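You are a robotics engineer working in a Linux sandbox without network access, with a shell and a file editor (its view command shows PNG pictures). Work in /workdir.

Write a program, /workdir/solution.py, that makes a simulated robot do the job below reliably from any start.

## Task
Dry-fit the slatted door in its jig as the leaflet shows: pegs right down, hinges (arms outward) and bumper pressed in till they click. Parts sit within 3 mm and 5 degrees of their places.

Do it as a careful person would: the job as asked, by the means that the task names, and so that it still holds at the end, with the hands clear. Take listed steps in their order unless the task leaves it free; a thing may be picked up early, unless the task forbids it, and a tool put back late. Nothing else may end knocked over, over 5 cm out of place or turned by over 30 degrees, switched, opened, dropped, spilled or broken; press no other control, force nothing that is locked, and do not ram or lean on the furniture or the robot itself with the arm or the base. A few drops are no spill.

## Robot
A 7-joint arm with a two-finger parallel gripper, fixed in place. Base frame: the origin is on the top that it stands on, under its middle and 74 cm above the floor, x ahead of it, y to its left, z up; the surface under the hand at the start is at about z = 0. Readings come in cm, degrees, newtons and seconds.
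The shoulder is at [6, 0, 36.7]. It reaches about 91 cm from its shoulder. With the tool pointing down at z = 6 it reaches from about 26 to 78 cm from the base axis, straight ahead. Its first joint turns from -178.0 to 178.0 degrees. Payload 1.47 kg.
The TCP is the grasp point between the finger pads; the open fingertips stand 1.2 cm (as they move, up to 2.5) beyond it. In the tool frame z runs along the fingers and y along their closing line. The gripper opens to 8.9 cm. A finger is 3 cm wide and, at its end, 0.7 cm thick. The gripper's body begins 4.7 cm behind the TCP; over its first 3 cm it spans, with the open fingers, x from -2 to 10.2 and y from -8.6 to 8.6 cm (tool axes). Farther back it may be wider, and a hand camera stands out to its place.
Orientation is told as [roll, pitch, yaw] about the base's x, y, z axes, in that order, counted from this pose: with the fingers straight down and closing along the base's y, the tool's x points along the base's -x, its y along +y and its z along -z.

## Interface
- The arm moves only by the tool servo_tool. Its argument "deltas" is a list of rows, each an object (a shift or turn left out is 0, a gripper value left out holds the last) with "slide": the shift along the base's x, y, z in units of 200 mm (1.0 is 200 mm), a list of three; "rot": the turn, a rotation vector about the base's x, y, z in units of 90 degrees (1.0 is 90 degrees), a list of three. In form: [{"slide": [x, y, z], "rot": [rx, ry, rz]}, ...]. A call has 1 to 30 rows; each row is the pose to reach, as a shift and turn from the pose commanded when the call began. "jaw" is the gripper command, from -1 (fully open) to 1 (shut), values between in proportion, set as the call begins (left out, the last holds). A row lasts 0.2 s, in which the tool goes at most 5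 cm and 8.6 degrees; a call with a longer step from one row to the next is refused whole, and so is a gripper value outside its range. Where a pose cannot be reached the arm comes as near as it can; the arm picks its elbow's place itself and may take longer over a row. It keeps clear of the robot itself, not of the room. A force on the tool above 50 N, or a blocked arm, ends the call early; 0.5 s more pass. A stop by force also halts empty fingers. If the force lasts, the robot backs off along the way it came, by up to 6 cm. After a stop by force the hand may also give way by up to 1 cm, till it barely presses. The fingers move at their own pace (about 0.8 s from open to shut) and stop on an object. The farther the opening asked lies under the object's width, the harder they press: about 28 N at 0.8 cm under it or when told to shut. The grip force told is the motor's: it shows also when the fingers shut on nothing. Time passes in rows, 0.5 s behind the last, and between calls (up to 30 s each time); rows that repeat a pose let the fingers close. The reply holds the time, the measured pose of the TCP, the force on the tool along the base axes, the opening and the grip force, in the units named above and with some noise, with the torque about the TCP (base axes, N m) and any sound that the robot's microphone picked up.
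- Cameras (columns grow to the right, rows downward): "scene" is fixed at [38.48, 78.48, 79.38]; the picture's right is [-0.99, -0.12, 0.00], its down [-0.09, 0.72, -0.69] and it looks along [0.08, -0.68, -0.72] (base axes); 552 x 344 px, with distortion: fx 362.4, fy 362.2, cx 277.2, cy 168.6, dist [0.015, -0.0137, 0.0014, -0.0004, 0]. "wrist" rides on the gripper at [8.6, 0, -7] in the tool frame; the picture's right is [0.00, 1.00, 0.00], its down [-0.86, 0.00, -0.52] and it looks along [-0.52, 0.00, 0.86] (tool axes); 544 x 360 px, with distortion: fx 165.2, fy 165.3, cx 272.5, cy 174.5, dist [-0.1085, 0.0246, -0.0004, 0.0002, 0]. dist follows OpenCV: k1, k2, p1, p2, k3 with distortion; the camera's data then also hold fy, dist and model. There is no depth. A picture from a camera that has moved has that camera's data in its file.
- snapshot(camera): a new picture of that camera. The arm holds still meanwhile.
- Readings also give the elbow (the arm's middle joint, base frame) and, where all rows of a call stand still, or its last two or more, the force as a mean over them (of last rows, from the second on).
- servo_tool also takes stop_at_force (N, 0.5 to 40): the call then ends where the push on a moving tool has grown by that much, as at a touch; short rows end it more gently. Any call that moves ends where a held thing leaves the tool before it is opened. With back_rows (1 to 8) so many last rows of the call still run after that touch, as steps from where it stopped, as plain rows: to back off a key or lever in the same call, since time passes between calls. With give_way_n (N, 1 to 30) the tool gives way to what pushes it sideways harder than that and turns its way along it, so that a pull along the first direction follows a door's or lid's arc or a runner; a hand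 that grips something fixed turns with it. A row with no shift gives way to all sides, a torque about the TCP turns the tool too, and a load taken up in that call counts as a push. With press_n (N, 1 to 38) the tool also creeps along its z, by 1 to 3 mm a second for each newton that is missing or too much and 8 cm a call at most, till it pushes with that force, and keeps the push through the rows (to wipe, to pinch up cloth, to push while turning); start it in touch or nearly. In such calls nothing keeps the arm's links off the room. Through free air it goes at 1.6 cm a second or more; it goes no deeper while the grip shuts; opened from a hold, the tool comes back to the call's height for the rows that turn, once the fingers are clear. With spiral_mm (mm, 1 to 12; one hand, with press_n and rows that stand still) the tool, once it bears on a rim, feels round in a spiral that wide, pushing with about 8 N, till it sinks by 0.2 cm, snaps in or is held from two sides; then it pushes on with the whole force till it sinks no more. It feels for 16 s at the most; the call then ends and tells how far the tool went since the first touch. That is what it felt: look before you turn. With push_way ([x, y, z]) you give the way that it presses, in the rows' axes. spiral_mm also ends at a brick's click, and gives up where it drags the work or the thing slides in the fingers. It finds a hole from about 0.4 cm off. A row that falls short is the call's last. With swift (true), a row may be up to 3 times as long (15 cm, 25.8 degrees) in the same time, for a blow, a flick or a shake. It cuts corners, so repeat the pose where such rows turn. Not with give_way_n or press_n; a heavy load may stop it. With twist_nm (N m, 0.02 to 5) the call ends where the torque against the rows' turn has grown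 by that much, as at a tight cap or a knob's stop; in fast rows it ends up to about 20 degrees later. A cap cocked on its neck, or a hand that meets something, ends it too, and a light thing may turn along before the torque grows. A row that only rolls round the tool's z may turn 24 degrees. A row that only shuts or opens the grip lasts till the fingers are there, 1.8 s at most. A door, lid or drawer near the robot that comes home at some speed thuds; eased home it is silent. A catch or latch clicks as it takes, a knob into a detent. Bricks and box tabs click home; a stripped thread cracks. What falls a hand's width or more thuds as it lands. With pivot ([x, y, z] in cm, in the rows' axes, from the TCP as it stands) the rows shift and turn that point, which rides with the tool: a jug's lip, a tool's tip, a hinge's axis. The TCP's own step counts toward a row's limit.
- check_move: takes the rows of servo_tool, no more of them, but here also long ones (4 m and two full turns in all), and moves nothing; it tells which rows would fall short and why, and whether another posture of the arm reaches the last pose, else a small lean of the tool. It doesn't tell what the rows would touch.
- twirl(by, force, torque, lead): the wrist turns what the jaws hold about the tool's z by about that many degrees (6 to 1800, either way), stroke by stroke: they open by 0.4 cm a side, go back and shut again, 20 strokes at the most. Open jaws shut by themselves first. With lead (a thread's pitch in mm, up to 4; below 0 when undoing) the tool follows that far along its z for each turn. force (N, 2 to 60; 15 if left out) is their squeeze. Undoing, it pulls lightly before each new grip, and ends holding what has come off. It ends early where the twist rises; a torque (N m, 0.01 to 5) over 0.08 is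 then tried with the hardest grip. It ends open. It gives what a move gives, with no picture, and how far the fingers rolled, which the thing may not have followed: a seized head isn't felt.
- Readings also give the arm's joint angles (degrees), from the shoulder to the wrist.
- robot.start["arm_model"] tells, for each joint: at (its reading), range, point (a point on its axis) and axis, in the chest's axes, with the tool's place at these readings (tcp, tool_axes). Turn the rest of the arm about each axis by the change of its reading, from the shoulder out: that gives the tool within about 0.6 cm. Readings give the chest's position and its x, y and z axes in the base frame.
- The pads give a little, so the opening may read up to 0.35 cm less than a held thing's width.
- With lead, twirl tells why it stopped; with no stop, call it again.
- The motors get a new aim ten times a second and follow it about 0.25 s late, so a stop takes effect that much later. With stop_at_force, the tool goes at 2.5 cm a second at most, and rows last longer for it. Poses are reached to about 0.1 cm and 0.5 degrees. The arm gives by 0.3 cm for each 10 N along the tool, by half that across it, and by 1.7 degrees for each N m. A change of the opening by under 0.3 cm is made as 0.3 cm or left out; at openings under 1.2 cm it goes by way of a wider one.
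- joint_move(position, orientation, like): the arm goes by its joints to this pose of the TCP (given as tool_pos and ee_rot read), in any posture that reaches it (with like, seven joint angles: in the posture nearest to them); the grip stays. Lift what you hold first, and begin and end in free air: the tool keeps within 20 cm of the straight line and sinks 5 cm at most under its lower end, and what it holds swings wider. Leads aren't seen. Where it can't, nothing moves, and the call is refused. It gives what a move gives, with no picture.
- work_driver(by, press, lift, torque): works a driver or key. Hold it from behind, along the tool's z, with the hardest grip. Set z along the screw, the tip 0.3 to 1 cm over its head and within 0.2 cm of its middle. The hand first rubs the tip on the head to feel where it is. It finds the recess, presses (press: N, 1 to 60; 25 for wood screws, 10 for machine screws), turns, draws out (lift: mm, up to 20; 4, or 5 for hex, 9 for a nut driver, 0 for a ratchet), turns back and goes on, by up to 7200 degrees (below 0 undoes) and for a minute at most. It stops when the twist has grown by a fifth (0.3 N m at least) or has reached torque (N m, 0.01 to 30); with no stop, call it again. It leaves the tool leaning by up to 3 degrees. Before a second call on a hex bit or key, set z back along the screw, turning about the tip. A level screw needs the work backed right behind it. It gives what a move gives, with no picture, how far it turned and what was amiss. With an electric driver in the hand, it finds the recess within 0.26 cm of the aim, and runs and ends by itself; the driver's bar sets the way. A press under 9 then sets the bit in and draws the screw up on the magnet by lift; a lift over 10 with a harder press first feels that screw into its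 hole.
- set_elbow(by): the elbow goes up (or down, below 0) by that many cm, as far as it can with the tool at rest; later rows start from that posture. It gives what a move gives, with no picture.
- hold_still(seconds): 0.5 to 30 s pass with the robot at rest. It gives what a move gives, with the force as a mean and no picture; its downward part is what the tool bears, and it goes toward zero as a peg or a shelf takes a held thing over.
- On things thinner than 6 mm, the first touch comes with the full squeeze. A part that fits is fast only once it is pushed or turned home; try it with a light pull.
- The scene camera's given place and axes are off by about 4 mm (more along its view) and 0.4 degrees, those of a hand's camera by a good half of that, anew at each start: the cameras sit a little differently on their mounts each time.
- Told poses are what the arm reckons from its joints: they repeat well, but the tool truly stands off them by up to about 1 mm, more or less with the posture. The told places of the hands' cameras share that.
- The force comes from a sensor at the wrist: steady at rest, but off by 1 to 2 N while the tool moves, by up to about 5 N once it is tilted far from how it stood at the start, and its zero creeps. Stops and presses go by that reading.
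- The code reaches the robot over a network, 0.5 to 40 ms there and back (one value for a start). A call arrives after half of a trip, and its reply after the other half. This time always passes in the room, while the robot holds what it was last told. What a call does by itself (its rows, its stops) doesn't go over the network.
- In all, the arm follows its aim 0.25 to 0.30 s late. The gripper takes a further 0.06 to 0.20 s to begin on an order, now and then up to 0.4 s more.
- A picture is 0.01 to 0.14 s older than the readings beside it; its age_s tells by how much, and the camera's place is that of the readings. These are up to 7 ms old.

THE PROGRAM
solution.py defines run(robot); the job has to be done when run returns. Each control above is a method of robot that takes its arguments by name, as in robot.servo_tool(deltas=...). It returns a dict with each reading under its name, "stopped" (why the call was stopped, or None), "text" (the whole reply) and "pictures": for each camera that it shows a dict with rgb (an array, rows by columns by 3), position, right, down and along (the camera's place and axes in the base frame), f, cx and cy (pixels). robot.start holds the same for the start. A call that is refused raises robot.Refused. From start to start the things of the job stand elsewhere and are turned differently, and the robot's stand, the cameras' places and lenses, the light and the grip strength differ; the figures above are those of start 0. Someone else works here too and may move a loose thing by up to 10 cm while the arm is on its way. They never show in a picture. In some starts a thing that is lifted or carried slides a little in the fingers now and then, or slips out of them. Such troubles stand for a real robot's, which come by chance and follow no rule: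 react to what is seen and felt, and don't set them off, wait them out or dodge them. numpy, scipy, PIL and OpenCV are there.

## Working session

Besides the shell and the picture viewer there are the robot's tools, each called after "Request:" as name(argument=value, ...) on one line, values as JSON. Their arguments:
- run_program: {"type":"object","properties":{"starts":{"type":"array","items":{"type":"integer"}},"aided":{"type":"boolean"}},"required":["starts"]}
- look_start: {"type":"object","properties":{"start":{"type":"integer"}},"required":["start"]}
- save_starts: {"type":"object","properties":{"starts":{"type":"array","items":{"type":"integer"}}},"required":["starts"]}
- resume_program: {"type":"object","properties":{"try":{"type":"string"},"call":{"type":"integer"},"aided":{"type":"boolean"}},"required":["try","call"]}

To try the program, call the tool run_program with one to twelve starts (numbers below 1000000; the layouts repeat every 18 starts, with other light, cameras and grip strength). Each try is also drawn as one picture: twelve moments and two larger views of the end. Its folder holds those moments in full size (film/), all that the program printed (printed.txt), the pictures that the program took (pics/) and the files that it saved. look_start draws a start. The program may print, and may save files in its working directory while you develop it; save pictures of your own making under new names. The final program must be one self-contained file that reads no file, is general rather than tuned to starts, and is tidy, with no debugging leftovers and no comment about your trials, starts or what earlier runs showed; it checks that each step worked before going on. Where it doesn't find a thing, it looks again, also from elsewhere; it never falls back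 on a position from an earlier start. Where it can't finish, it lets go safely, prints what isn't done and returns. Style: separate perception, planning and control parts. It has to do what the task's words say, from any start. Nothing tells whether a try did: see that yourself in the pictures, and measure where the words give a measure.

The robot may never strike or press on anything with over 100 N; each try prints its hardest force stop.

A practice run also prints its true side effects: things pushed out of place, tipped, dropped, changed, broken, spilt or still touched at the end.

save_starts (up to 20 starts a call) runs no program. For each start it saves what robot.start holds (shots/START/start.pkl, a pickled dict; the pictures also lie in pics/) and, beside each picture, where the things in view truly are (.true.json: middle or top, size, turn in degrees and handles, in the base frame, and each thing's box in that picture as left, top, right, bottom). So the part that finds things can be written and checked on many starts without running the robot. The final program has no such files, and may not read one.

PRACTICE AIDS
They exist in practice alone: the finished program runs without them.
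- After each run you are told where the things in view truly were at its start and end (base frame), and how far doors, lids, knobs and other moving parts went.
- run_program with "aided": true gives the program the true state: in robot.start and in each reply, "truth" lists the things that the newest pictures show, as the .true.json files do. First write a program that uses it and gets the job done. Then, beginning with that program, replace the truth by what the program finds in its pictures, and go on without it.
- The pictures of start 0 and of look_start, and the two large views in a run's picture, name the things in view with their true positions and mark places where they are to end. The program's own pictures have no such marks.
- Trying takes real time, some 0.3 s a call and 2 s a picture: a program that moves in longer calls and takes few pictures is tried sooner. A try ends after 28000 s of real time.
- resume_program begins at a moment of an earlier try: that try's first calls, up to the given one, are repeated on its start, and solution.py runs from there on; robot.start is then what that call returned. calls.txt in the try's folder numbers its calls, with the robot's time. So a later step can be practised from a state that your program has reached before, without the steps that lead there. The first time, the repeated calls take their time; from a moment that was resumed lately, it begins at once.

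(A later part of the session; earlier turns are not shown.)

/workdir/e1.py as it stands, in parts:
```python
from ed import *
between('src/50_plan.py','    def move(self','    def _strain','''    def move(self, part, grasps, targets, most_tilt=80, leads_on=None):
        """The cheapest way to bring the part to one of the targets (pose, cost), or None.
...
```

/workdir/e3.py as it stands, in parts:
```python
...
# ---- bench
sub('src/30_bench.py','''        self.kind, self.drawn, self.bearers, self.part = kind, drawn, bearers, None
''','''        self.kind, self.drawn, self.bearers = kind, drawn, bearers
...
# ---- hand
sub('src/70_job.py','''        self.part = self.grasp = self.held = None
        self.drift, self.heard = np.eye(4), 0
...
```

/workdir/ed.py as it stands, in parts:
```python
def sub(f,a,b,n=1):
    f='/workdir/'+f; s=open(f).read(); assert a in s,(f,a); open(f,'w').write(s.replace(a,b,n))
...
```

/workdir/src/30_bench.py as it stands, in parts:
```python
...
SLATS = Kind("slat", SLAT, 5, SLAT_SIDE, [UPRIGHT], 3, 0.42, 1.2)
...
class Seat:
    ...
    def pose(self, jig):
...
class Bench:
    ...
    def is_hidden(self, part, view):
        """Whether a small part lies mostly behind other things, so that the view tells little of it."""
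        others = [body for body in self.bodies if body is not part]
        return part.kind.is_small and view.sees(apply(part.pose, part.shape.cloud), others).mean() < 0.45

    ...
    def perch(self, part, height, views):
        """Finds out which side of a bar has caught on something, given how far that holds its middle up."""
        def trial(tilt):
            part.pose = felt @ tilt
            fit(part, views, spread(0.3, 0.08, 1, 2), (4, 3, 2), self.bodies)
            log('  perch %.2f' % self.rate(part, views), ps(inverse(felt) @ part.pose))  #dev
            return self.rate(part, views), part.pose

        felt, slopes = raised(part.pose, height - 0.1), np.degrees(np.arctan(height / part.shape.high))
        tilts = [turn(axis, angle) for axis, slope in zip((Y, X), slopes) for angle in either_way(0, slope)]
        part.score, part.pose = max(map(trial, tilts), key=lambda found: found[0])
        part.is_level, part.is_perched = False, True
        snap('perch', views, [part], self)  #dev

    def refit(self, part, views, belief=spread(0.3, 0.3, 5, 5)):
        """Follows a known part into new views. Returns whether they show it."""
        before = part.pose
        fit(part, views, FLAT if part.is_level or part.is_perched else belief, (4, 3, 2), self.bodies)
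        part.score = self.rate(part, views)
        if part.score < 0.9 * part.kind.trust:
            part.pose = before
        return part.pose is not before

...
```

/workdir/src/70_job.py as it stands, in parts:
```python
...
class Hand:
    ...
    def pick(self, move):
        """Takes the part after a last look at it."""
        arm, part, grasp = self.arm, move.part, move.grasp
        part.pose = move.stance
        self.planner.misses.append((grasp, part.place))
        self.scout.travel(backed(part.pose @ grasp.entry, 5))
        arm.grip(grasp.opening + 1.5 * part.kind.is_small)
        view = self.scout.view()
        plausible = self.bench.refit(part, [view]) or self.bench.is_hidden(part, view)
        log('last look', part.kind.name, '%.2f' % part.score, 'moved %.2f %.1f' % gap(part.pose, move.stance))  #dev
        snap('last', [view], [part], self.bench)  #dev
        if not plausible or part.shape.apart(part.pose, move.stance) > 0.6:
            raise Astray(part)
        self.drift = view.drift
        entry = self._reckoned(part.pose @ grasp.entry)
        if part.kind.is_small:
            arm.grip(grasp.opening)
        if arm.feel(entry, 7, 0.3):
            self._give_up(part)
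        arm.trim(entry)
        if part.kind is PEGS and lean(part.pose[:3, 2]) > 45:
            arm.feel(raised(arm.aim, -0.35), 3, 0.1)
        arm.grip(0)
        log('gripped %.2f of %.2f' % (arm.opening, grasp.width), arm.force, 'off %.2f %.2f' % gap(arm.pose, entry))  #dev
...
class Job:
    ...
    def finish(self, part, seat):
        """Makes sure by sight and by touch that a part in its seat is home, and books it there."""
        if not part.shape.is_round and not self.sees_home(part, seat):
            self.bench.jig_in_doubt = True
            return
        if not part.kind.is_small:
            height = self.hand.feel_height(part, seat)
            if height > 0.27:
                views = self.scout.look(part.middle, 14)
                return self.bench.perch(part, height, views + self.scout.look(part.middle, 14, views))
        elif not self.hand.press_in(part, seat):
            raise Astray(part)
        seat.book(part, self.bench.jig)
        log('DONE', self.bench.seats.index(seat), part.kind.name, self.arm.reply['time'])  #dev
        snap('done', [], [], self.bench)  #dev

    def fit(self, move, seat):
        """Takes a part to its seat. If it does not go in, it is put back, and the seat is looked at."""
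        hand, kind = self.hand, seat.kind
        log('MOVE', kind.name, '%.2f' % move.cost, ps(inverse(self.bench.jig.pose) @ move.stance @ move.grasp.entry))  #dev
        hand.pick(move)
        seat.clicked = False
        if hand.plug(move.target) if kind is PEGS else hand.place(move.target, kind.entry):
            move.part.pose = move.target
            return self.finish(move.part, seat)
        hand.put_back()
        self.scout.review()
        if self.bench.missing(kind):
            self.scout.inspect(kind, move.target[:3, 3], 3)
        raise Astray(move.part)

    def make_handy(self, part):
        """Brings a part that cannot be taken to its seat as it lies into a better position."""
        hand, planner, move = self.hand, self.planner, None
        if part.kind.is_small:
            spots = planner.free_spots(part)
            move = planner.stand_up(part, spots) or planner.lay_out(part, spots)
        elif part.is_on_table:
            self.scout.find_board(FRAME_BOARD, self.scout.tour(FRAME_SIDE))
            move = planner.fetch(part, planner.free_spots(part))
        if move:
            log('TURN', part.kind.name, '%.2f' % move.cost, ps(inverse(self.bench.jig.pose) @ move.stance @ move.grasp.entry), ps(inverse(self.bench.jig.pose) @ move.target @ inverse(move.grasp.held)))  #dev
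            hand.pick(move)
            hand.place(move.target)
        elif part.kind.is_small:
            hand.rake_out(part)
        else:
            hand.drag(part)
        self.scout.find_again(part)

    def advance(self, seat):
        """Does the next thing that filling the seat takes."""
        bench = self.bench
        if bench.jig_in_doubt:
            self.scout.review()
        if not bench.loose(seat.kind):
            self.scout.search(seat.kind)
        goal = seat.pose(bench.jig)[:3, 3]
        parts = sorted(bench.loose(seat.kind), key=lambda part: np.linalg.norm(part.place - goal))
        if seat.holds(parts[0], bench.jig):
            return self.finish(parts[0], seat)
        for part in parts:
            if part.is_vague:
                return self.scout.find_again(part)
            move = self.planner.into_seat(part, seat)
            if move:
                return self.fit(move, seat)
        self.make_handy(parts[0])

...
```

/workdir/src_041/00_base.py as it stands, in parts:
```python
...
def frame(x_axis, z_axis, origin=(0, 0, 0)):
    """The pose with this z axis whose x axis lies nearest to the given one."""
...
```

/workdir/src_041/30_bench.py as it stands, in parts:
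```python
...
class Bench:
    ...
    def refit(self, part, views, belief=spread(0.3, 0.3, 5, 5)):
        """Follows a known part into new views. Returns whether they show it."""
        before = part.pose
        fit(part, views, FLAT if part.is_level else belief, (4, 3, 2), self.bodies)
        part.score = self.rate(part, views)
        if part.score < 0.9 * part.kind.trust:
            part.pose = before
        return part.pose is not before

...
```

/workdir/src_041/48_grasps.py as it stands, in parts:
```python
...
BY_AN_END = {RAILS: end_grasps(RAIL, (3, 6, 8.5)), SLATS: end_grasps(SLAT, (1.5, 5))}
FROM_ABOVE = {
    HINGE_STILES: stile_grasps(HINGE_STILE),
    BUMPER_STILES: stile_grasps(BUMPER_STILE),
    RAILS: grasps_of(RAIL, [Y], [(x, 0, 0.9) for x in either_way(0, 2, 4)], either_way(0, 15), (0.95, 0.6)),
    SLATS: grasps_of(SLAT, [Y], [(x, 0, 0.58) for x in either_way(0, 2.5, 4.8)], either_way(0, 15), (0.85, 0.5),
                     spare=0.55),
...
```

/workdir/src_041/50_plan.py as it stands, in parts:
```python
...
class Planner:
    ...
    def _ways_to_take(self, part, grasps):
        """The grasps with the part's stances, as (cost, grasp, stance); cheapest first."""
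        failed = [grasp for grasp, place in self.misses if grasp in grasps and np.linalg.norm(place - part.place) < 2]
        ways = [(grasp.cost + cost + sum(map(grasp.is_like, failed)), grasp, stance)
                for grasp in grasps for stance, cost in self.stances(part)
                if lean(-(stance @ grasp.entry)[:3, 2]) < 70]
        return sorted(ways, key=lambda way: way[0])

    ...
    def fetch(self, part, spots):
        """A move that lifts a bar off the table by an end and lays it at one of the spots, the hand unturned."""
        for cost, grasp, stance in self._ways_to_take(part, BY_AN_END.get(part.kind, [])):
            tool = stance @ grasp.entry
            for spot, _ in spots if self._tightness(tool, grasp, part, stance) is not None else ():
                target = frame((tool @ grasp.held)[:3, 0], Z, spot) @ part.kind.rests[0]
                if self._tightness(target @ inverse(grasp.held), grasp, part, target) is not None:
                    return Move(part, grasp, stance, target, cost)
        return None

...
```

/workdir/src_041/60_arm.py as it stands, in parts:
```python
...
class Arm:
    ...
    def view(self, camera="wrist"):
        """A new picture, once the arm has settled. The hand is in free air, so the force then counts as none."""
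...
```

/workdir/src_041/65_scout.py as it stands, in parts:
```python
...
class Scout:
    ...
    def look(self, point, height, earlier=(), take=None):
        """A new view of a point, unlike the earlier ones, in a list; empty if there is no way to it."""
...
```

```bash
cd /workdir && python3 - <<'EOF'
from ed import *
f='src/70_job.py'
sub(f,"        plausible = self.bench.refit(part, [view]) or self.bench.is_hidden(part, view)\n",
      "        plausible = part.is_perched or self.bench.refit(part, [view]) or self.bench.is_hidden(part, view)\n")
sub(f,'''        self.drift = view.drift
        entry = self._reckoned''','''        self.drift = view.drift
        self.bench.jig_in_doubt |= part.is_perched
        entry = self._reckoned''')
sub(f,'''            if height > 0.27:
                views = self.scout.look(part.middle, 14)
                return self.bench.perch(part, height, views + self.scout.look(part.middle, 14, views))
''','''            if height > 0.27:
                return self.study_perch(part, height)
''')
sub(f,'''    def fit(self, move, seat):''','''    def study_perch(self, part, height):
        """Finds out how a bar lies that is too high in its seat. A slat on edge in its notches is taken right out."""
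        part.is_level, part.is_perched = False, True
        if part.kind is SLATS and 0.88 < height < 1.15:
            part.pose = frame(part.pose[:3, 0], Z, part.place + 0.3 * Z)
            self.make_handy(part)
        else:
            views = self.scout.look(part.middle, 14)
            self.bench.perch(part, height, views + self.scout.look(part.middle, 14, views))

    def fit(self, move, seat):''')
sub(f,"        elif part.is_on_table:\n","        elif part.is_on_table or part.is_perched:\n")
sub(f,"        for part in parts:\n            if part.is_vague:","        for part in parts[:1] if parts[0].is_perched else parts:\n            if part.is_vague:")
f='src/30_bench.py'
sub(f,"FLAT if part.is_level or part.is_perched else belief","FLAT if part.is_level else belief")
sub(f,"        part.is_level, part.is_perched = False, True\n","")
f='src/50_plan.py'
sub(f,'''        """A move that lifts a bar off the table by an end and lays it at one of the spots, the hand unturned."""
        for cost, grasp, stance in self._ways_to_take(part, BY_AN_END.get(part.kind, [])):''','''        """A move that lifts a bar off the table or off its perch, and lays it at one of the spots, the hand unturned."""
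        grasps = FROM_ABOVE[part.kind] if part.is_perched else BY_AN_END.get(part.kind, [])
        for cost, grasp, stance in self._ways_to_take(part, grasps):''')
EOF
sed -i 's/lifts a bar off the table or off its perch, and lays it at one of the spots, the hand unturned/lifts a bar off the table or its perch and lays it at one of the spots, the hand unturned/' src/50_plan.py
cat cov.py | head -30; sed -n '/^class Planner/,/def _ways_to_take/p' src/50_plan.py | grep -n "def " 
```

```text
from st import *
def setup(run,call,start):
    b,V,F=load(run,call)
    st=pickle.load(open('shots/%d/start.pkl'%start,'rb'))
    return b,Planner(Kinematics(st),b)
def sample(b,kind,rng,region,rest=None,roll_on=0.6):
    while True:
        x,y=rng.uniform(*region[:2]),rng.uniform(*region[2:])
        r=rest if rest is not None else kind.rests[-1 if kind is PEGS else rng.integers(1,3)]
        local=shift(x,y)@turn(Z,rng.uniform(0,360))@r
        h=b.ground(np.array([[x,y]]))[0]
        p=Part(kind,b.jig.pose@raised(local,h))
        room=lambda: b.room(apply(p.pose,p.shape.cloud)+0.1*Z,[p]).min()
        if room()<0.02 or room()>0.2: continue
        if rest is None and rng.random()<roll_on and kind.shape.is_round:
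            d=unit(np.cross(p.pose[:3,2],Z))*0.05
            for _ in range(120):
                old=p.pose; p.pose=shift(*d)@old
                if room()<0.02 or b.ground(apply(inverse(b.jig.pose),p.middle)[None,:2])[0]!=h or apply(inverse(b.jig.pose),p.middle)[1]<-20: p.pose=old; break
        return p
def trial(b,pl,p):
    b.parts.append(p); t=time.time()
    spots=pl.free_spots(p); m=pl.stand_up(p,spots); how='S'
    if not m: m=pl.lay_out(p,spots); how='L' if m else '-'
    if not m and hasattr(pl,'rake'):
        if pl.rake(p): how='R'
    b.parts.remove(p)
    return how,m,time.time()-t
if __name__=='__main__':
    run,call,start,kn,n=sys.argv[1],int(sys.argv[2]),int(sys.argv[3]),sys.argv[4],int(sys.argv[5])
5:    def __init__(self, kinematics, bench):
9:    def posture(self, tool):
18:    def lookout(self, point, height, now, earlier=()):
38:    def ascent(self, end, height):
45:    def path(self, joints, start, goal, goal_joints, opening, part=None):
47:        def is_clear(*poses):
65:    def _tightness(self, tool, grasp, part, at, least=0.08):
81:    def stances(self, part):
93:    def _ways_to_take(self, part, grasps):
```

```bash
cd /workdir && ls && wc -l src/*.py && cat mk.py && cat fin.py
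```

```text
__pycache__
build.sh
cov.py
dl.py
dv.py
e1.py
e2.py
e3.py
e4.py
e5.py
e6.py
e7.py
e8.py
e9.py
ed.py
fin.py
kin.py
lg.sh
log.txt
mk.py
mo.py
o40.txt
o52.txt
o56.txt
o58.txt
pics
runs
shots
solution.py
src
src_018
src_028
src_035
src_036
src_038
src_041
st.py
start0
t1.py
t10.py
t11.py
t12.py
t13.py
t2.py
t20.py
t21.py
t3.py
t30.py
t31.py
t32.py
t33.py
t34.py
t35.py
t36.py
t37.py
t38.py
t39.py
t4.py
t40.py
t41.py
t42.py
t43.py
t44.py
t45.py
t46.py
t47.py
t5.py
t50.py
t51.py
t52.py
t53.py
t54.py
t55.py
t56.py
t57.py
t58.py
t59.py
t6.py
t60.py
t61.py
t62.py
t63.py
t64.py
t65.py
t66.py
t67.py
t7.py
t70.py
t71.py
t72.py
t73.py
t74.py
t75.py
t76.py
t77.py
t78.py
t79.py
t8.py
t80.py
t81.py
t82.py
t83.py
t84.py
t85.py
t86.py
t87.py
t88.py
t89.py
t9.py
t90.py
t91.py
t92.py
t93.py
t94.py
t95.py
t96.py
t97.py
t_body.py
tab.py
v
x_collect.py
x_dev.py
x_settle.py
x_survey.py
x_t1.py
x_t2.py
   106 src/00_base.py
   156 src/10_shape.py
    88 src/12_parts.py
   277 src/20_view.py
   205 src/25_search.py
   375 src/30_bench.py
   106 src/40_kin.py
    24 src/45_room.py
    90 src/48_grasps.py
   310 src/50_plan.py
   139 src/60_arm.py
   211 src/65_scout.py
   450 src/70_job.py
  2537 total
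"""mk.py [run call] [python statements appended]"""
import sys,glob,pickle,base64
s=''.join(open(f).read() for f in sorted(glob.glob('/workdir/src/*.py')))+open('/workdir/x_dev.py').read()
a=sys.argv[1:]
if len(a)>1 and a[1].isdigit():
    st=pickle.load(open(glob.glob('/workdir/runs/%s*'%a[0])[0]+'/s%04d.pkl'%int(a[1]),'rb')); st['call']=int(a[1])
    s+='RESUME = %r\n'%base64.b64encode(pickle.dumps(st)).decode(); a=a[2:]
s+='\n'.join(a)+'\n'
compile(s,'s','exec'); open('/workdir/solution.py','w').write(s)
"""Builds the final solution.py (to argv[1] or solution.py) and lints it."""
import glob,ast,sys,re,collections
parts=[]
for f in sorted(glob.glob('/workdir/src/*.py')):
    s=''.join(l for l in open(f) if not l.rstrip().endswith('#dev'))
    parts.append(s.strip('\n'))
s='\n\n\n'.join(parts)+'\n'
s=re.sub(r'\n{4,}','\n\n\n',s)
open(sys.argv[1] if len(sys.argv)>1 else '/workdir/solution.py','w').write(s)
t=ast.parse(s)
for i,l in enumerate(s.split('\n'),1):
    if len(l)>120: print('long',i,len(l),l.strip()[:70])
words=collections.Counter(re.findall(r'[A-Za-z_]\w*',s))
for n in ast.walk(t):
    if isinstance(n,(ast.FunctionDef,ast.ClassDef)) and words[n.name]<2 and not n.name.startswith('__'): print('unused',n.name)
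    if isinstance(n,ast.FunctionDef):
        st={x.id for x in ast.walk(n) if isinstance(x,ast.Name) and isinstance(x.ctx,ast.Store)}|{a.arg for a in n.args.args}
        ld={x.id for x in ast.walk(n) if isinstance(x,ast.Name) and isinstance(x.ctx,ast.Load)}
        if st-ld-{'_','self'}: print('unused local',n.name,st-ld-{'_','self'})
    if isinstance(n,ast.Attribute) and isinstance(n.ctx,ast.Store) and not any(isinstance(x,ast.Attribute) and isinstance(x.ctx,ast.Load) and x.attr==n.attr for x in ast.walk(t)): print('unread attr',n.attr)
import builtins
defd={x.id for x in ast.walk(t) if isinstance(x,ast.Name) and isinstance(x.ctx,ast.Store)}|{x.name for x in ast.walk(t) if isinstance(x,(ast.FunctionDef,ast.ClassDef,ast.ExceptHandler))}|{x.arg for x in ast.walk(t) if isinstance(x,ast.arg)}|{a.asname or a.name for x in ast.walk(t) if isinstance(x,(ast.Import,ast.ImportFrom)) for a in x.names}|set(dir(builtins))
print('undefined',{x.id for x in ast.walk(t) if isinstance(x,ast.Name)}-defd, len(s.split('\n')),'lines')
for n in t.body:
    if isinstance(n,ast.Assign):
        for x in ast.walk(n.targets[0]):
            if isinstance(x,ast.Name) and words[x.id]<2: print('unused global',x.id)
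```

```bash
cd /workdir && cat src/70_job.py
```

```text
# ======================================================================================
# Control: handling the parts
# ======================================================================================

# The ways in which a part may have slid between the pads.
SLIDES = [shift(x, 0, z) @ turn(Y, pitch)
          for x in either_way(0, 0.4) for z in (0, 0.35) for pitch in either_way(0, 6, 12)]
LONG_SLIDES = [shift(x) for x in either_way(*np.arange(0.8, 6, 0.4))]

# The steps, along the pads and across them, by which a peg's foot searches for its hole.
PEG_STEPS = [(0, 0), (0, 0), (0.14, 0), (-0.14, 0), (0, 0.14), (0, -0.14), (0.28, 0), (-0.28, 0),
             *itertools.product((0.15, -0.15), repeat=2)]


class Hand:
    """Picks parts up, sets them down, and fits them into their seats."""

    def __init__(self, arm, bench, planner, scout):
        self.arm, self.bench, self.planner, self.scout = arm, bench, planner, scout
        self.part = self.grasp = self.held = self.source = None
        self.drift, self.heard = np.eye(4), 0

    def _reckoned(self, tool):
        """The pose to tell the arm so that the tool truly gets there."""
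        return inverse(self.drift) @ tool

    def pick(self, move):
        """Takes the part after a last look at it."""
        arm, part, grasp = self.arm, move.part, move.grasp
        part.pose = move.stance
        self.planner.misses.append((grasp, part.place))
        self.scout.travel(backed(part.pose @ grasp.entry, 5))
        arm.grip(grasp.opening + 1.5 * part.kind.is_small)
        view = self.scout.view()
        plausible = part.is_perched or self.bench.refit(part, [view]) or self.bench.is_hidden(part, view)
        log('last look', part.kind.name, '%.2f' % part.score, 'moved %.2f %.1f' % gap(part.pose, move.stance))  #dev
        snap('last', [view], [part], self.bench)  #dev
        if not plausible or part.shape.apart(part.pose, move.stance) > 0.6:
            raise Astray(part)
        self.drift = view.drift
        self.bench.jig_in_doubt |= part.is_perched
        entry = self._reckoned(part.pose @ grasp.entry)
        if part.kind.is_small:
            arm.grip(grasp.opening)
        if arm.feel(entry, 7, 0.3):
            self._give_up(part)
        arm.trim(entry)
        if part.kind is PEGS and lean(part.pose[:3, 2]) > 45:
            arm.feel(raised(arm.aim, -0.35), 3, 0.1)
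        arm.grip(0)
        log('gripped %.2f of %.2f' % (arm.opening, grasp.width), arm.force, 'off %.2f %.2f' % gap(arm.pose, entry))  #dev
        squarely = part.shape.is_round or part.is_level and gap(grasp.entry @ grasp.held, UPRIGHT)[1] < 5
        askew = 0 if squarely else 0.5 * (grasp.opening - grasp.width)
        if not -0.45 < arm.opening - grasp.width < 0.32 + askew:
            arm.grip(grasp.opening)
            self._give_up(part)
        self.planner.misses.pop()
        self.part, self.grasp, self.source, self.heard = part, grasp, part.pose, len(arm.sounds)
        self.held = shift(*(inverse(arm.pose) @ entry)[:3, 3] * (1, 0, 1)) @ grasp.held
        part.pose = self.drift @ arm.pose @ self.held
        arm.line(raised(arm.aim, part.kind.entry + 0.7), 0.6)
        self._still_holding()

    def _give_up(self, part):
        self.arm.line(backed(self.arm.aim, 5))
        raise Astray(part)

    @property
    def is_holding(self):
        return bool(self.part) and self.arm.opening > self.grasp.width - 0.6

    def _still_holding(self):
        self.part.pose = self.drift @ self.arm.pose @ self.held
        if not self.is_holding:
            raise Setback(f"the {self.part.kind.name} slipped out")

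    def measure(self, wary=False):
        """Looks how the part sits in the fingers, and where the hand truly is. Returns the view.
        If the part does not show where it should, or if wary, it may have slid.
        A bar's ends are easily taken for those of the seat behind them, so it is seen before two backgrounds."""
        def trial(held):
            part.pose = tool @ held
            fit(part, views, belief, (6, 3, 2), self.bench.bodies)
            return support(part, views, self.bench.bodies), inverse(tool) @ part.pose

        part, start, views = self.part, self.arm.aim, []
        for stop in (start,) if part.kind.is_small else (raised(start @ shift(0.8), 0.6), start):
            self.arm.line(stop)
            views.append(self.scout.view())
        self.drift = views[-1].drift
        tool = self.drift @ self.arm.pose
        views[0].drift = tool @ inverse(views[0].tool)
        axes = block_diag(tool[:3, :3], tool[:3, :3])
        belief = axes @ np.diag(1 / np.array([0.08, 0.05, 0.05, *np.radians([0.4, 1.0, 0.4])]) ** 2) @ axes.T
        borne, held = trial(self.held)
        if wary or borne < 1.25 * part.kind.trust and part.kind is not PEGS:
            pads = shift(z=finger_reach(self.grasp.width) - 0.5)
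            slides = SLIDES if part.kind.is_small else SLIDES + LONG_SLIDES
            best, slid = max((trial(pads @ slide @ inverse(pads) @ self.held) for slide in slides), key=lambda t: t[0])
            log('  slid? %.2f %.2f' % (borne, best), ps(slid @ inverse(self.held)))  #dev
            if best > max(1.3 * borne, 1.1 * part.kind.trust):
                borne, held = best, slid
        part.pose, part.score = tool @ held, borne
        log('in hand %.2f' % borne, ps(held @ inverse(self.held)), 'drift %.2f %.2f' % gap(tool, self.arm.pose), 'jig %.2f' % self.bench.jig_support(views[-1:]))  #dev
        snap('held', views, [part], self.bench)  #dev
        self.held = held
        return views[-1]

    def carry(self, target, height):
        """Brings the part to that height over the target."""
        self.part.pose = self.arm.aim @ self.held
        self.scout.travel(raised(target @ inverse(self.held), height), self.part)
        self._still_holding()

    def let_go(self):
        arm, part = self.arm, self.part
        part.pose = self.drift @ arm.pose @ self.held
        arm.grip(self.grasp.opening)
        self.part = None
        arm.line(backed(arm.aim, 2), 0.5)
        arm.line(backed(arm.aim, 3))

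    def lower(self, target, force=5):
        """Lowers the part onto the target. Returns how far above it the part has touched."""
        arm, goal = self.arm, self._reckoned(target @ inverse(self.held))
        height = arm.pose[2, 3] - goal[2, 3]
        arm.line(raised(goal, height - 0.3), 0.5)
        arm.trim(raised(goal, height - 0.3))
        arm.feel(raised(arm.aim, -height - 0.2), force, 0.12)
        self._still_holding()
        log('  lowered', bool(arm.stopped), ps(inverse(arm.pose) @ goal), arm.force, arm.reply['torque'])  #dev
        return arm.pose[2, 3] - goal[2, 3]

    def place(self, target, entry=0.0):
        """Brings the part to the target, feeling for the way in from the height entry, and lets go of it.
        Returns whether it did; if the part does not go in, it stays in the hand."""
        arm, part = self.arm, self.part
        play = 0.4 if part.kind.is_small else 0.25
        self.carry(target, entry + 0.9)
        for attempt, width in enumerate((2.5, 4, 6)):
            view = self.measure(wary=attempt > 0)
            if entry and (part.score < 0.15 or self.bench.jig_support([view]) < 0.2):
                break
            above = self.lower(target, 8 if entry else 4)
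            if entry and play < above < entry + 1.2:
                above -= arm.press(10, spiral_mm=width)
                self.bench.jig_in_doubt = True
                log('  spiral %.2f' % above, arm.force, str(arm.stopped)[:50])  #dev
                self._still_holding()
            if above < max(play, 0.6 * entry * part.kind.is_small) or not entry:
                self.let_go()
                return True
            arm.line(raised(arm.aim, max(entry + 0.9 - above, 0.8)), 0.5)
        return False

    def plug(self, target):
        """Does for a peg what place does for the other parts. A peg turns in the fingers if it is rubbed on the rail,
        so it is gauged over the plain wood beside its hole, and the hole is found by light touches."""
        arm, gripped, jig = self.arm, self.held, self.bench.jig.pose
        aside = shift(*-2.3 * np.sign((inverse(jig) @ target)[0, 3]) * jig[:3, 0])
        self.carry(target, PEGS.entry + 0.9)
        for step in PEG_STEPS:
            arm.line(aside @ arm.aim, 1.5)
            view = self.scout.view()
            self._still_holding()
            if self.bench.jig_support([view]) < 0.2:
                break
            self.drift, self.held = view.drift, gauge_peg(view, gripped)
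            self.part.pose = self.drift @ arm.pose @ self.held  #dev
            log('in hand 0.00', ps(inverse(gripped) @ self.held), 'drift %.2f %.2f' % gap(self.drift @ arm.pose, arm.pose), np.sign(gripped[0, 0]), step)  #dev
            snap('held', [view], [self.part], self.bench)  #dev
            above = self.lower(target @ shift(*step), 8)
            if above < PEGS.entry - 0.4:
                self.let_go()
                return True
            if abs(above - PEGS.entry) > 0.2:
                gripped = gripped @ shift(z=PEGS.entry - above)
            arm.line(raised(arm.aim, 1), 0.5)
        return False

    def put_back(self):
        """Frees the hand. What it still holds goes back to where it came from, or else straight down."""
        if self.is_holding:
            with contextlib.suppress(Setback):
                self.place(self.source)
        if self.is_holding:
            self.arm.feel(raised(self.arm.aim, -self.arm.aim[2, 3]), 5, 0.5)
        if self.part:
            self.let_go()

    def _touch(self, part, seat):
        """Sets the shut fingertips on the part's top. Returns how high the tool would be were the part home."""
        arm, pose = self.arm, seat.pose(self.bench.jig)
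        tool = self.planner.prod(apply(pose, (-0.1 * (part.kind is HINGES), 0, part.shape.high[2])), arm.aim, part)
        if tool is None:
            raise Setback(f"the {part.kind.name} cannot be pressed")
        tool = self._reckoned(tool)
        if gap(arm.aim, tool)[0] > 9 or gap(arm.aim, tool)[1] > 20:
            self.scout.travel(raised(tool, 3))
        arm.grip(0)
        arm.line(raised(tool, part.kind.entry + 0.5))
        if not arm.feel(raised(tool, -0.5), 4, 0.15):
            self._give_up(part)
        log('  top at %.2f' % (arm.pose[2, 3] - tool[2, 3]), part.kind.name, '%.0f' % lean(-tool[:3, 2]))  #dev
        return tool[2, 3]

    def feel_height(self, part, seat):
        """How far above its seat a wooden part lies. Leaning fingertips meet it with a corner."""
        home, pose = self._touch(part, seat), self.arm.pose
        self.arm.line(raised(self.arm.aim, 3))
        return pose[2, 3] - home - 1.5 * abs(pose[2, 0]) - 0.7 * abs(pose[2, 1])

    def press_in(self, part, seat):
        """Pushes a peg right down, and a hinge or the bumper in till it clicks. Returns whether it is home."""
        arm, home = self.arm, self._touch(part, seat)
        height = arm.pose[2, 3] - home
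        if part.kind is PEGS and height < PEGS.entry - 0.3:
            height = arm.push(10 if height < 0.2 else 25) - home
        elif height < 0.6:
            for force in (45, 48.5):
                seat.clicked = self._has_clicked(seat)
                if not seat.clicked:
                    arm.push(force)
        arm.line(raised(arm.aim, 3))
        seat.clicked = self._has_clicked(seat)
        return height < 0.3 if part.kind is PEGS else height < 0.6 and seat.clicked

    def _has_clicked(self, seat):
        """Whether the seat's part has clicked home, going by what was heard since the last pick."""
        sounds, self.heard = [sound for sound in self.arm.sounds[self.heard:] if sound != "thud"], len(self.arm.sounds)
        return sounds[-1] != "pop" if sounds else seat.clicked

    def rake_out(self, part):
        """Pushes a small part that the fingers cannot get around into the open."""
        arm, plan = self.arm, self.planner.rake(part)
        if not plan:
            raise Astray(part, "cannot be taken as it lies")
        tool, way = plan
        self.scout.travel(raised(tool, 5))
        arm.grip(0)
        tool = inverse(self.scout.view().drift) @ tool
        arm.line(raised(tool, 3))
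        if arm.feel(tool, 4, 0.2):
            arm.line(raised(arm.aim, 0.15))
        if arm.pose[2, 3] < tool[2, 3] + 0.5:
            arm.feel(shift(*way) @ arm.aim, 8, 0.4)
            part.pose = shift(*(arm.pose - tool)[:2, 3] - 0.7 * unit(way)[:2]) @ part.pose
        log('raked', ps(arm.pose), ps(tool), way, arm.force, arm.stopped)  #dev
        arm.line(raised(arm.aim, 5))

    def drag(self, part):
        """Draws a wooden part that cannot be taken where it lies along under the shut fingertips."""
        arm, plan = self.arm, self.planner.drag(part)
        if not plan:
            raise Setback(f"the {part.kind.name} cannot be reached")
        tool, way = plan
        self.scout.travel(backed(tool, 5))
        arm.grip(0)
        arm.line(raised(tool, 1))
        if arm.feel(raised(tool, -0.7), 4, 0.1):
            start = arm.pose
            arm.line(shift(*way) @ arm.aim, 0.8, press_n=6, push_way=[0, 0, -1])
            log('dragged', ps(arm.pose), ps(start), arm.force, arm.stopped)  #dev
            arm.aim = arm.pose
            part.pose = shift(*(arm.pose - start)[:2, 3]) @ part.pose
        arm.line(raised(arm.aim, 4))


class Astray(Setback):
    """A setback after which a part has to be looked for again."""

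    def __init__(self, part, trouble="is not as it was seen"):
        super().__init__(f"the {part.kind.name} {trouble}")
        self.part = part


# ======================================================================================
# The job
# ======================================================================================

class Job:
    def __init__(self, robot):
        self.arm, self.bench = Arm(robot), Bench()
        self.planner = Planner(self.arm.kinematics, self.bench)
        self.scout = Scout(self.arm, self.bench, self.planner)
        self.hand = Hand(self.arm, self.bench, self.planner, self.scout)

    def sees_home(self, part, seat):
        """Looks at the part, from a second side if need be. Returns whether it sits in the seat."""
        bench, views = self.bench, [self.scout.view()]
        for _ in range(2):
            part.is_level = part.is_perched = False
            shown = bench.refit(part, views, spread(0.3, 0.15, 1.5, 2))
            if shown:
                bench.level(part, views)
            snap('check', views, [part], self.bench)  #dev
            log('  home?', part.kind.name, '%.2f' % part.score, part.is_level, ps(inverse(seat.pose(bench.jig)) @ part.pose), '%.2f' % part.shape.apart(part.pose, seat.pose(bench.jig)))  #dev
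            if shown and seat.holds(part, bench.jig) and (part.is_level or part.kind.is_small) or len(views) > 1:
                break
            views += self.scout.look(part.middle, 14, views)
        if not shown:
            raise Astray(part)
        return seat.holds(part, bench.jig)

    def finish(self, part, seat):
        """Makes sure by sight and by touch that a part in its seat is home, and books it there."""
        if not part.shape.is_round and not self.sees_home(part, seat):
            self.bench.jig_in_doubt = True
            return
        if not part.kind.is_small:
            height = self.hand.feel_height(part, seat)
            if height > 0.27:
                return self.study_perch(part, height)
        elif not self.hand.press_in(part, seat):
            raise Astray(part)
        seat.book(part, self.bench.jig)
        log('DONE', self.bench.seats.index(seat), part.kind.name, self.arm.reply['time'])  #dev
        snap('done', [], [], self.bench)  #dev

    def study_perch(self, part, height):
        """Finds out how a bar lies that is too high in its seat. A slat on edge in its notches is taken right out."""
        part.is_level, part.is_perched = False, True
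        if part.kind is SLATS and 0.88 < height < 1.15:
            part.pose = frame(part.pose[:3, 0], Z, part.place + 0.3 * Z)
            self.make_handy(part)
        else:
            views = self.scout.look(part.middle, 14)
            self.bench.perch(part, height, views + self.scout.look(part.middle, 14, views))

    def fit(self, move, seat):
        """Takes a part to its seat. If it does not go in, it is put back, and the seat is looked at."""
        hand, kind = self.hand, seat.kind
        log('MOVE', kind.name, '%.2f' % move.cost, ps(inverse(self.bench.jig.pose) @ move.stance @ move.grasp.entry))  #dev
        hand.pick(move)
        seat.clicked = False
        if hand.plug(move.target) if kind is PEGS else hand.place(move.target, kind.entry):
            move.part.pose = move.target
            return self.finish(move.part, seat)
        hand.put_back()
        self.scout.review()
        if self.bench.missing(kind):
            self.scout.inspect(kind, move.target[:3, 3], 3)
        raise Astray(move.part)

    def make_handy(self, part):
        """Brings a part that cannot be taken to its seat as it lies into a better position."""
        hand, planner, move = self.hand, self.planner, None
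        if part.kind.is_small:
            spots = planner.free_spots(part)
            move = planner.stand_up(part, spots) or planner.lay_out(part, spots)
        elif part.is_on_table or part.is_perched:
            self.scout.find_board(FRAME_BOARD, self.scout.tour(FRAME_SIDE))
            move = planner.fetch(part, planner.free_spots(part))
        if move:
            log('TURN', part.kind.name, '%.2f' % move.cost, ps(inverse(self.bench.jig.pose) @ move.stance @ move.grasp.entry), ps(inverse(self.bench.jig.pose) @ move.target @ inverse(move.grasp.held)))  #dev
            hand.pick(move)
            hand.place(move.target)
        elif part.kind.is_small:
            hand.rake_out(part)
        else:
            hand.drag(part)
        self.scout.find_again(part)

    def advance(self, seat):
        """Does the next thing that filling the seat takes."""
        bench = self.bench
        if bench.jig_in_doubt:
            self.scout.review()
        if not bench.loose(seat.kind):
            self.scout.search(seat.kind)
        goal = seat.pose(bench.jig)[:3, 3]
        parts = sorted(bench.loose(seat.kind), key=lambda part: np.linalg.norm(part.place - goal))
        if seat.holds(parts[0], bench.jig):
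            return self.finish(parts[0], seat)
        for part in parts[:1] if parts[0].is_perched else parts:
            if part.is_vague:
                return self.scout.find_again(part)
            move = self.planner.into_seat(part, seat)
            if move:
                return self.fit(move, seat)
        self.make_handy(parts[0])

    def recover(self, setback, thoroughly):
        """Frees the hand, and looks for the part that went astray, or for everything."""
        part = getattr(setback, "part", None) or self.hand.part
        self.hand.put_back()
        with contextlib.suppress(Setback):
            if thoroughly:
                self.scout.survey_again()
            elif part in self.bench.parts and not self.scout.find_again(part):
                self.scout.search(part.kind)

    def fill(self, seat):
        """Works at the seat till it is filled, within a limit to the steps and to the setbacks."""
        steps = setbacks = 0
        while not seat.part:
            steps += 1
            if steps > 26 or setbacks > 12:
                raise Setback(f"a {seat.kind.name} could not be fitted")
            try:
                self.advance(seat)
            except Setback as setback:
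                log('SETBACK', setback)  #dev
                setbacks += 1
                self.recover(setback, setbacks % 4 == 0)

    def door_is_whole(self):
        """Looks the door over. A part that no longer shows in its seat counts as loose again."""
        bench, views = self.bench, self.scout.review()
        log('door', ' '.join('%.2f' % (bench.rate(s.part, views) / s.kind.trust) for s in bench.seats if s.part))  #dev
        for seat in bench.seats:
            if not seat.part: continue  #dev
            part, closer = seat.part, []
            if bench.rate(part, views) < 0.7 * seat.kind.trust:
                for _ in range(2):
                    closer += self.scout.look(part.middle, 13, closer)
                log('doubt', bench.seats.index(seat), bench.rate(part, closer))  #dev
                if bench.rate(part, closer) < 0.7 * seat.kind.trust:
                    seat.clear()
                    self.scout.find_again(part)
        if SKIP: return True  #dev
        return all(seat.part for seat in bench.seats)

    def assemble(self):
        for attempt in range(3):
            with contextlib.suppress(Setback if attempt < 2 else ()):
                self.scout.survey()
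                break
        for _ in range(3):
            for seat in self.bench.seats:
                if self.bench.seats.index(seat) in SKIP: continue  #dev
                self.fill(seat)
            if self.door_is_whole():
                return
        raise Setback("a part does not stay in its seat")

    def run(self):
        try:
            self.assemble()
            print("Done: the door is dry-fitted.")
        except Setback as trouble:
            undone = ", ".join(seat.kind.name for seat in self.bench.seats if not seat.part)
            print(f"Stopped, since {trouble}. Not done: {undone or 'the last check'}.")
        with contextlib.suppress(Setback):
            self.hand.put_back()
            self.arm.line(raised(self.arm.aim, max(0, 20 - self.arm.aim[2, 3])))


def run(robot):
    Job(robot).run()
```

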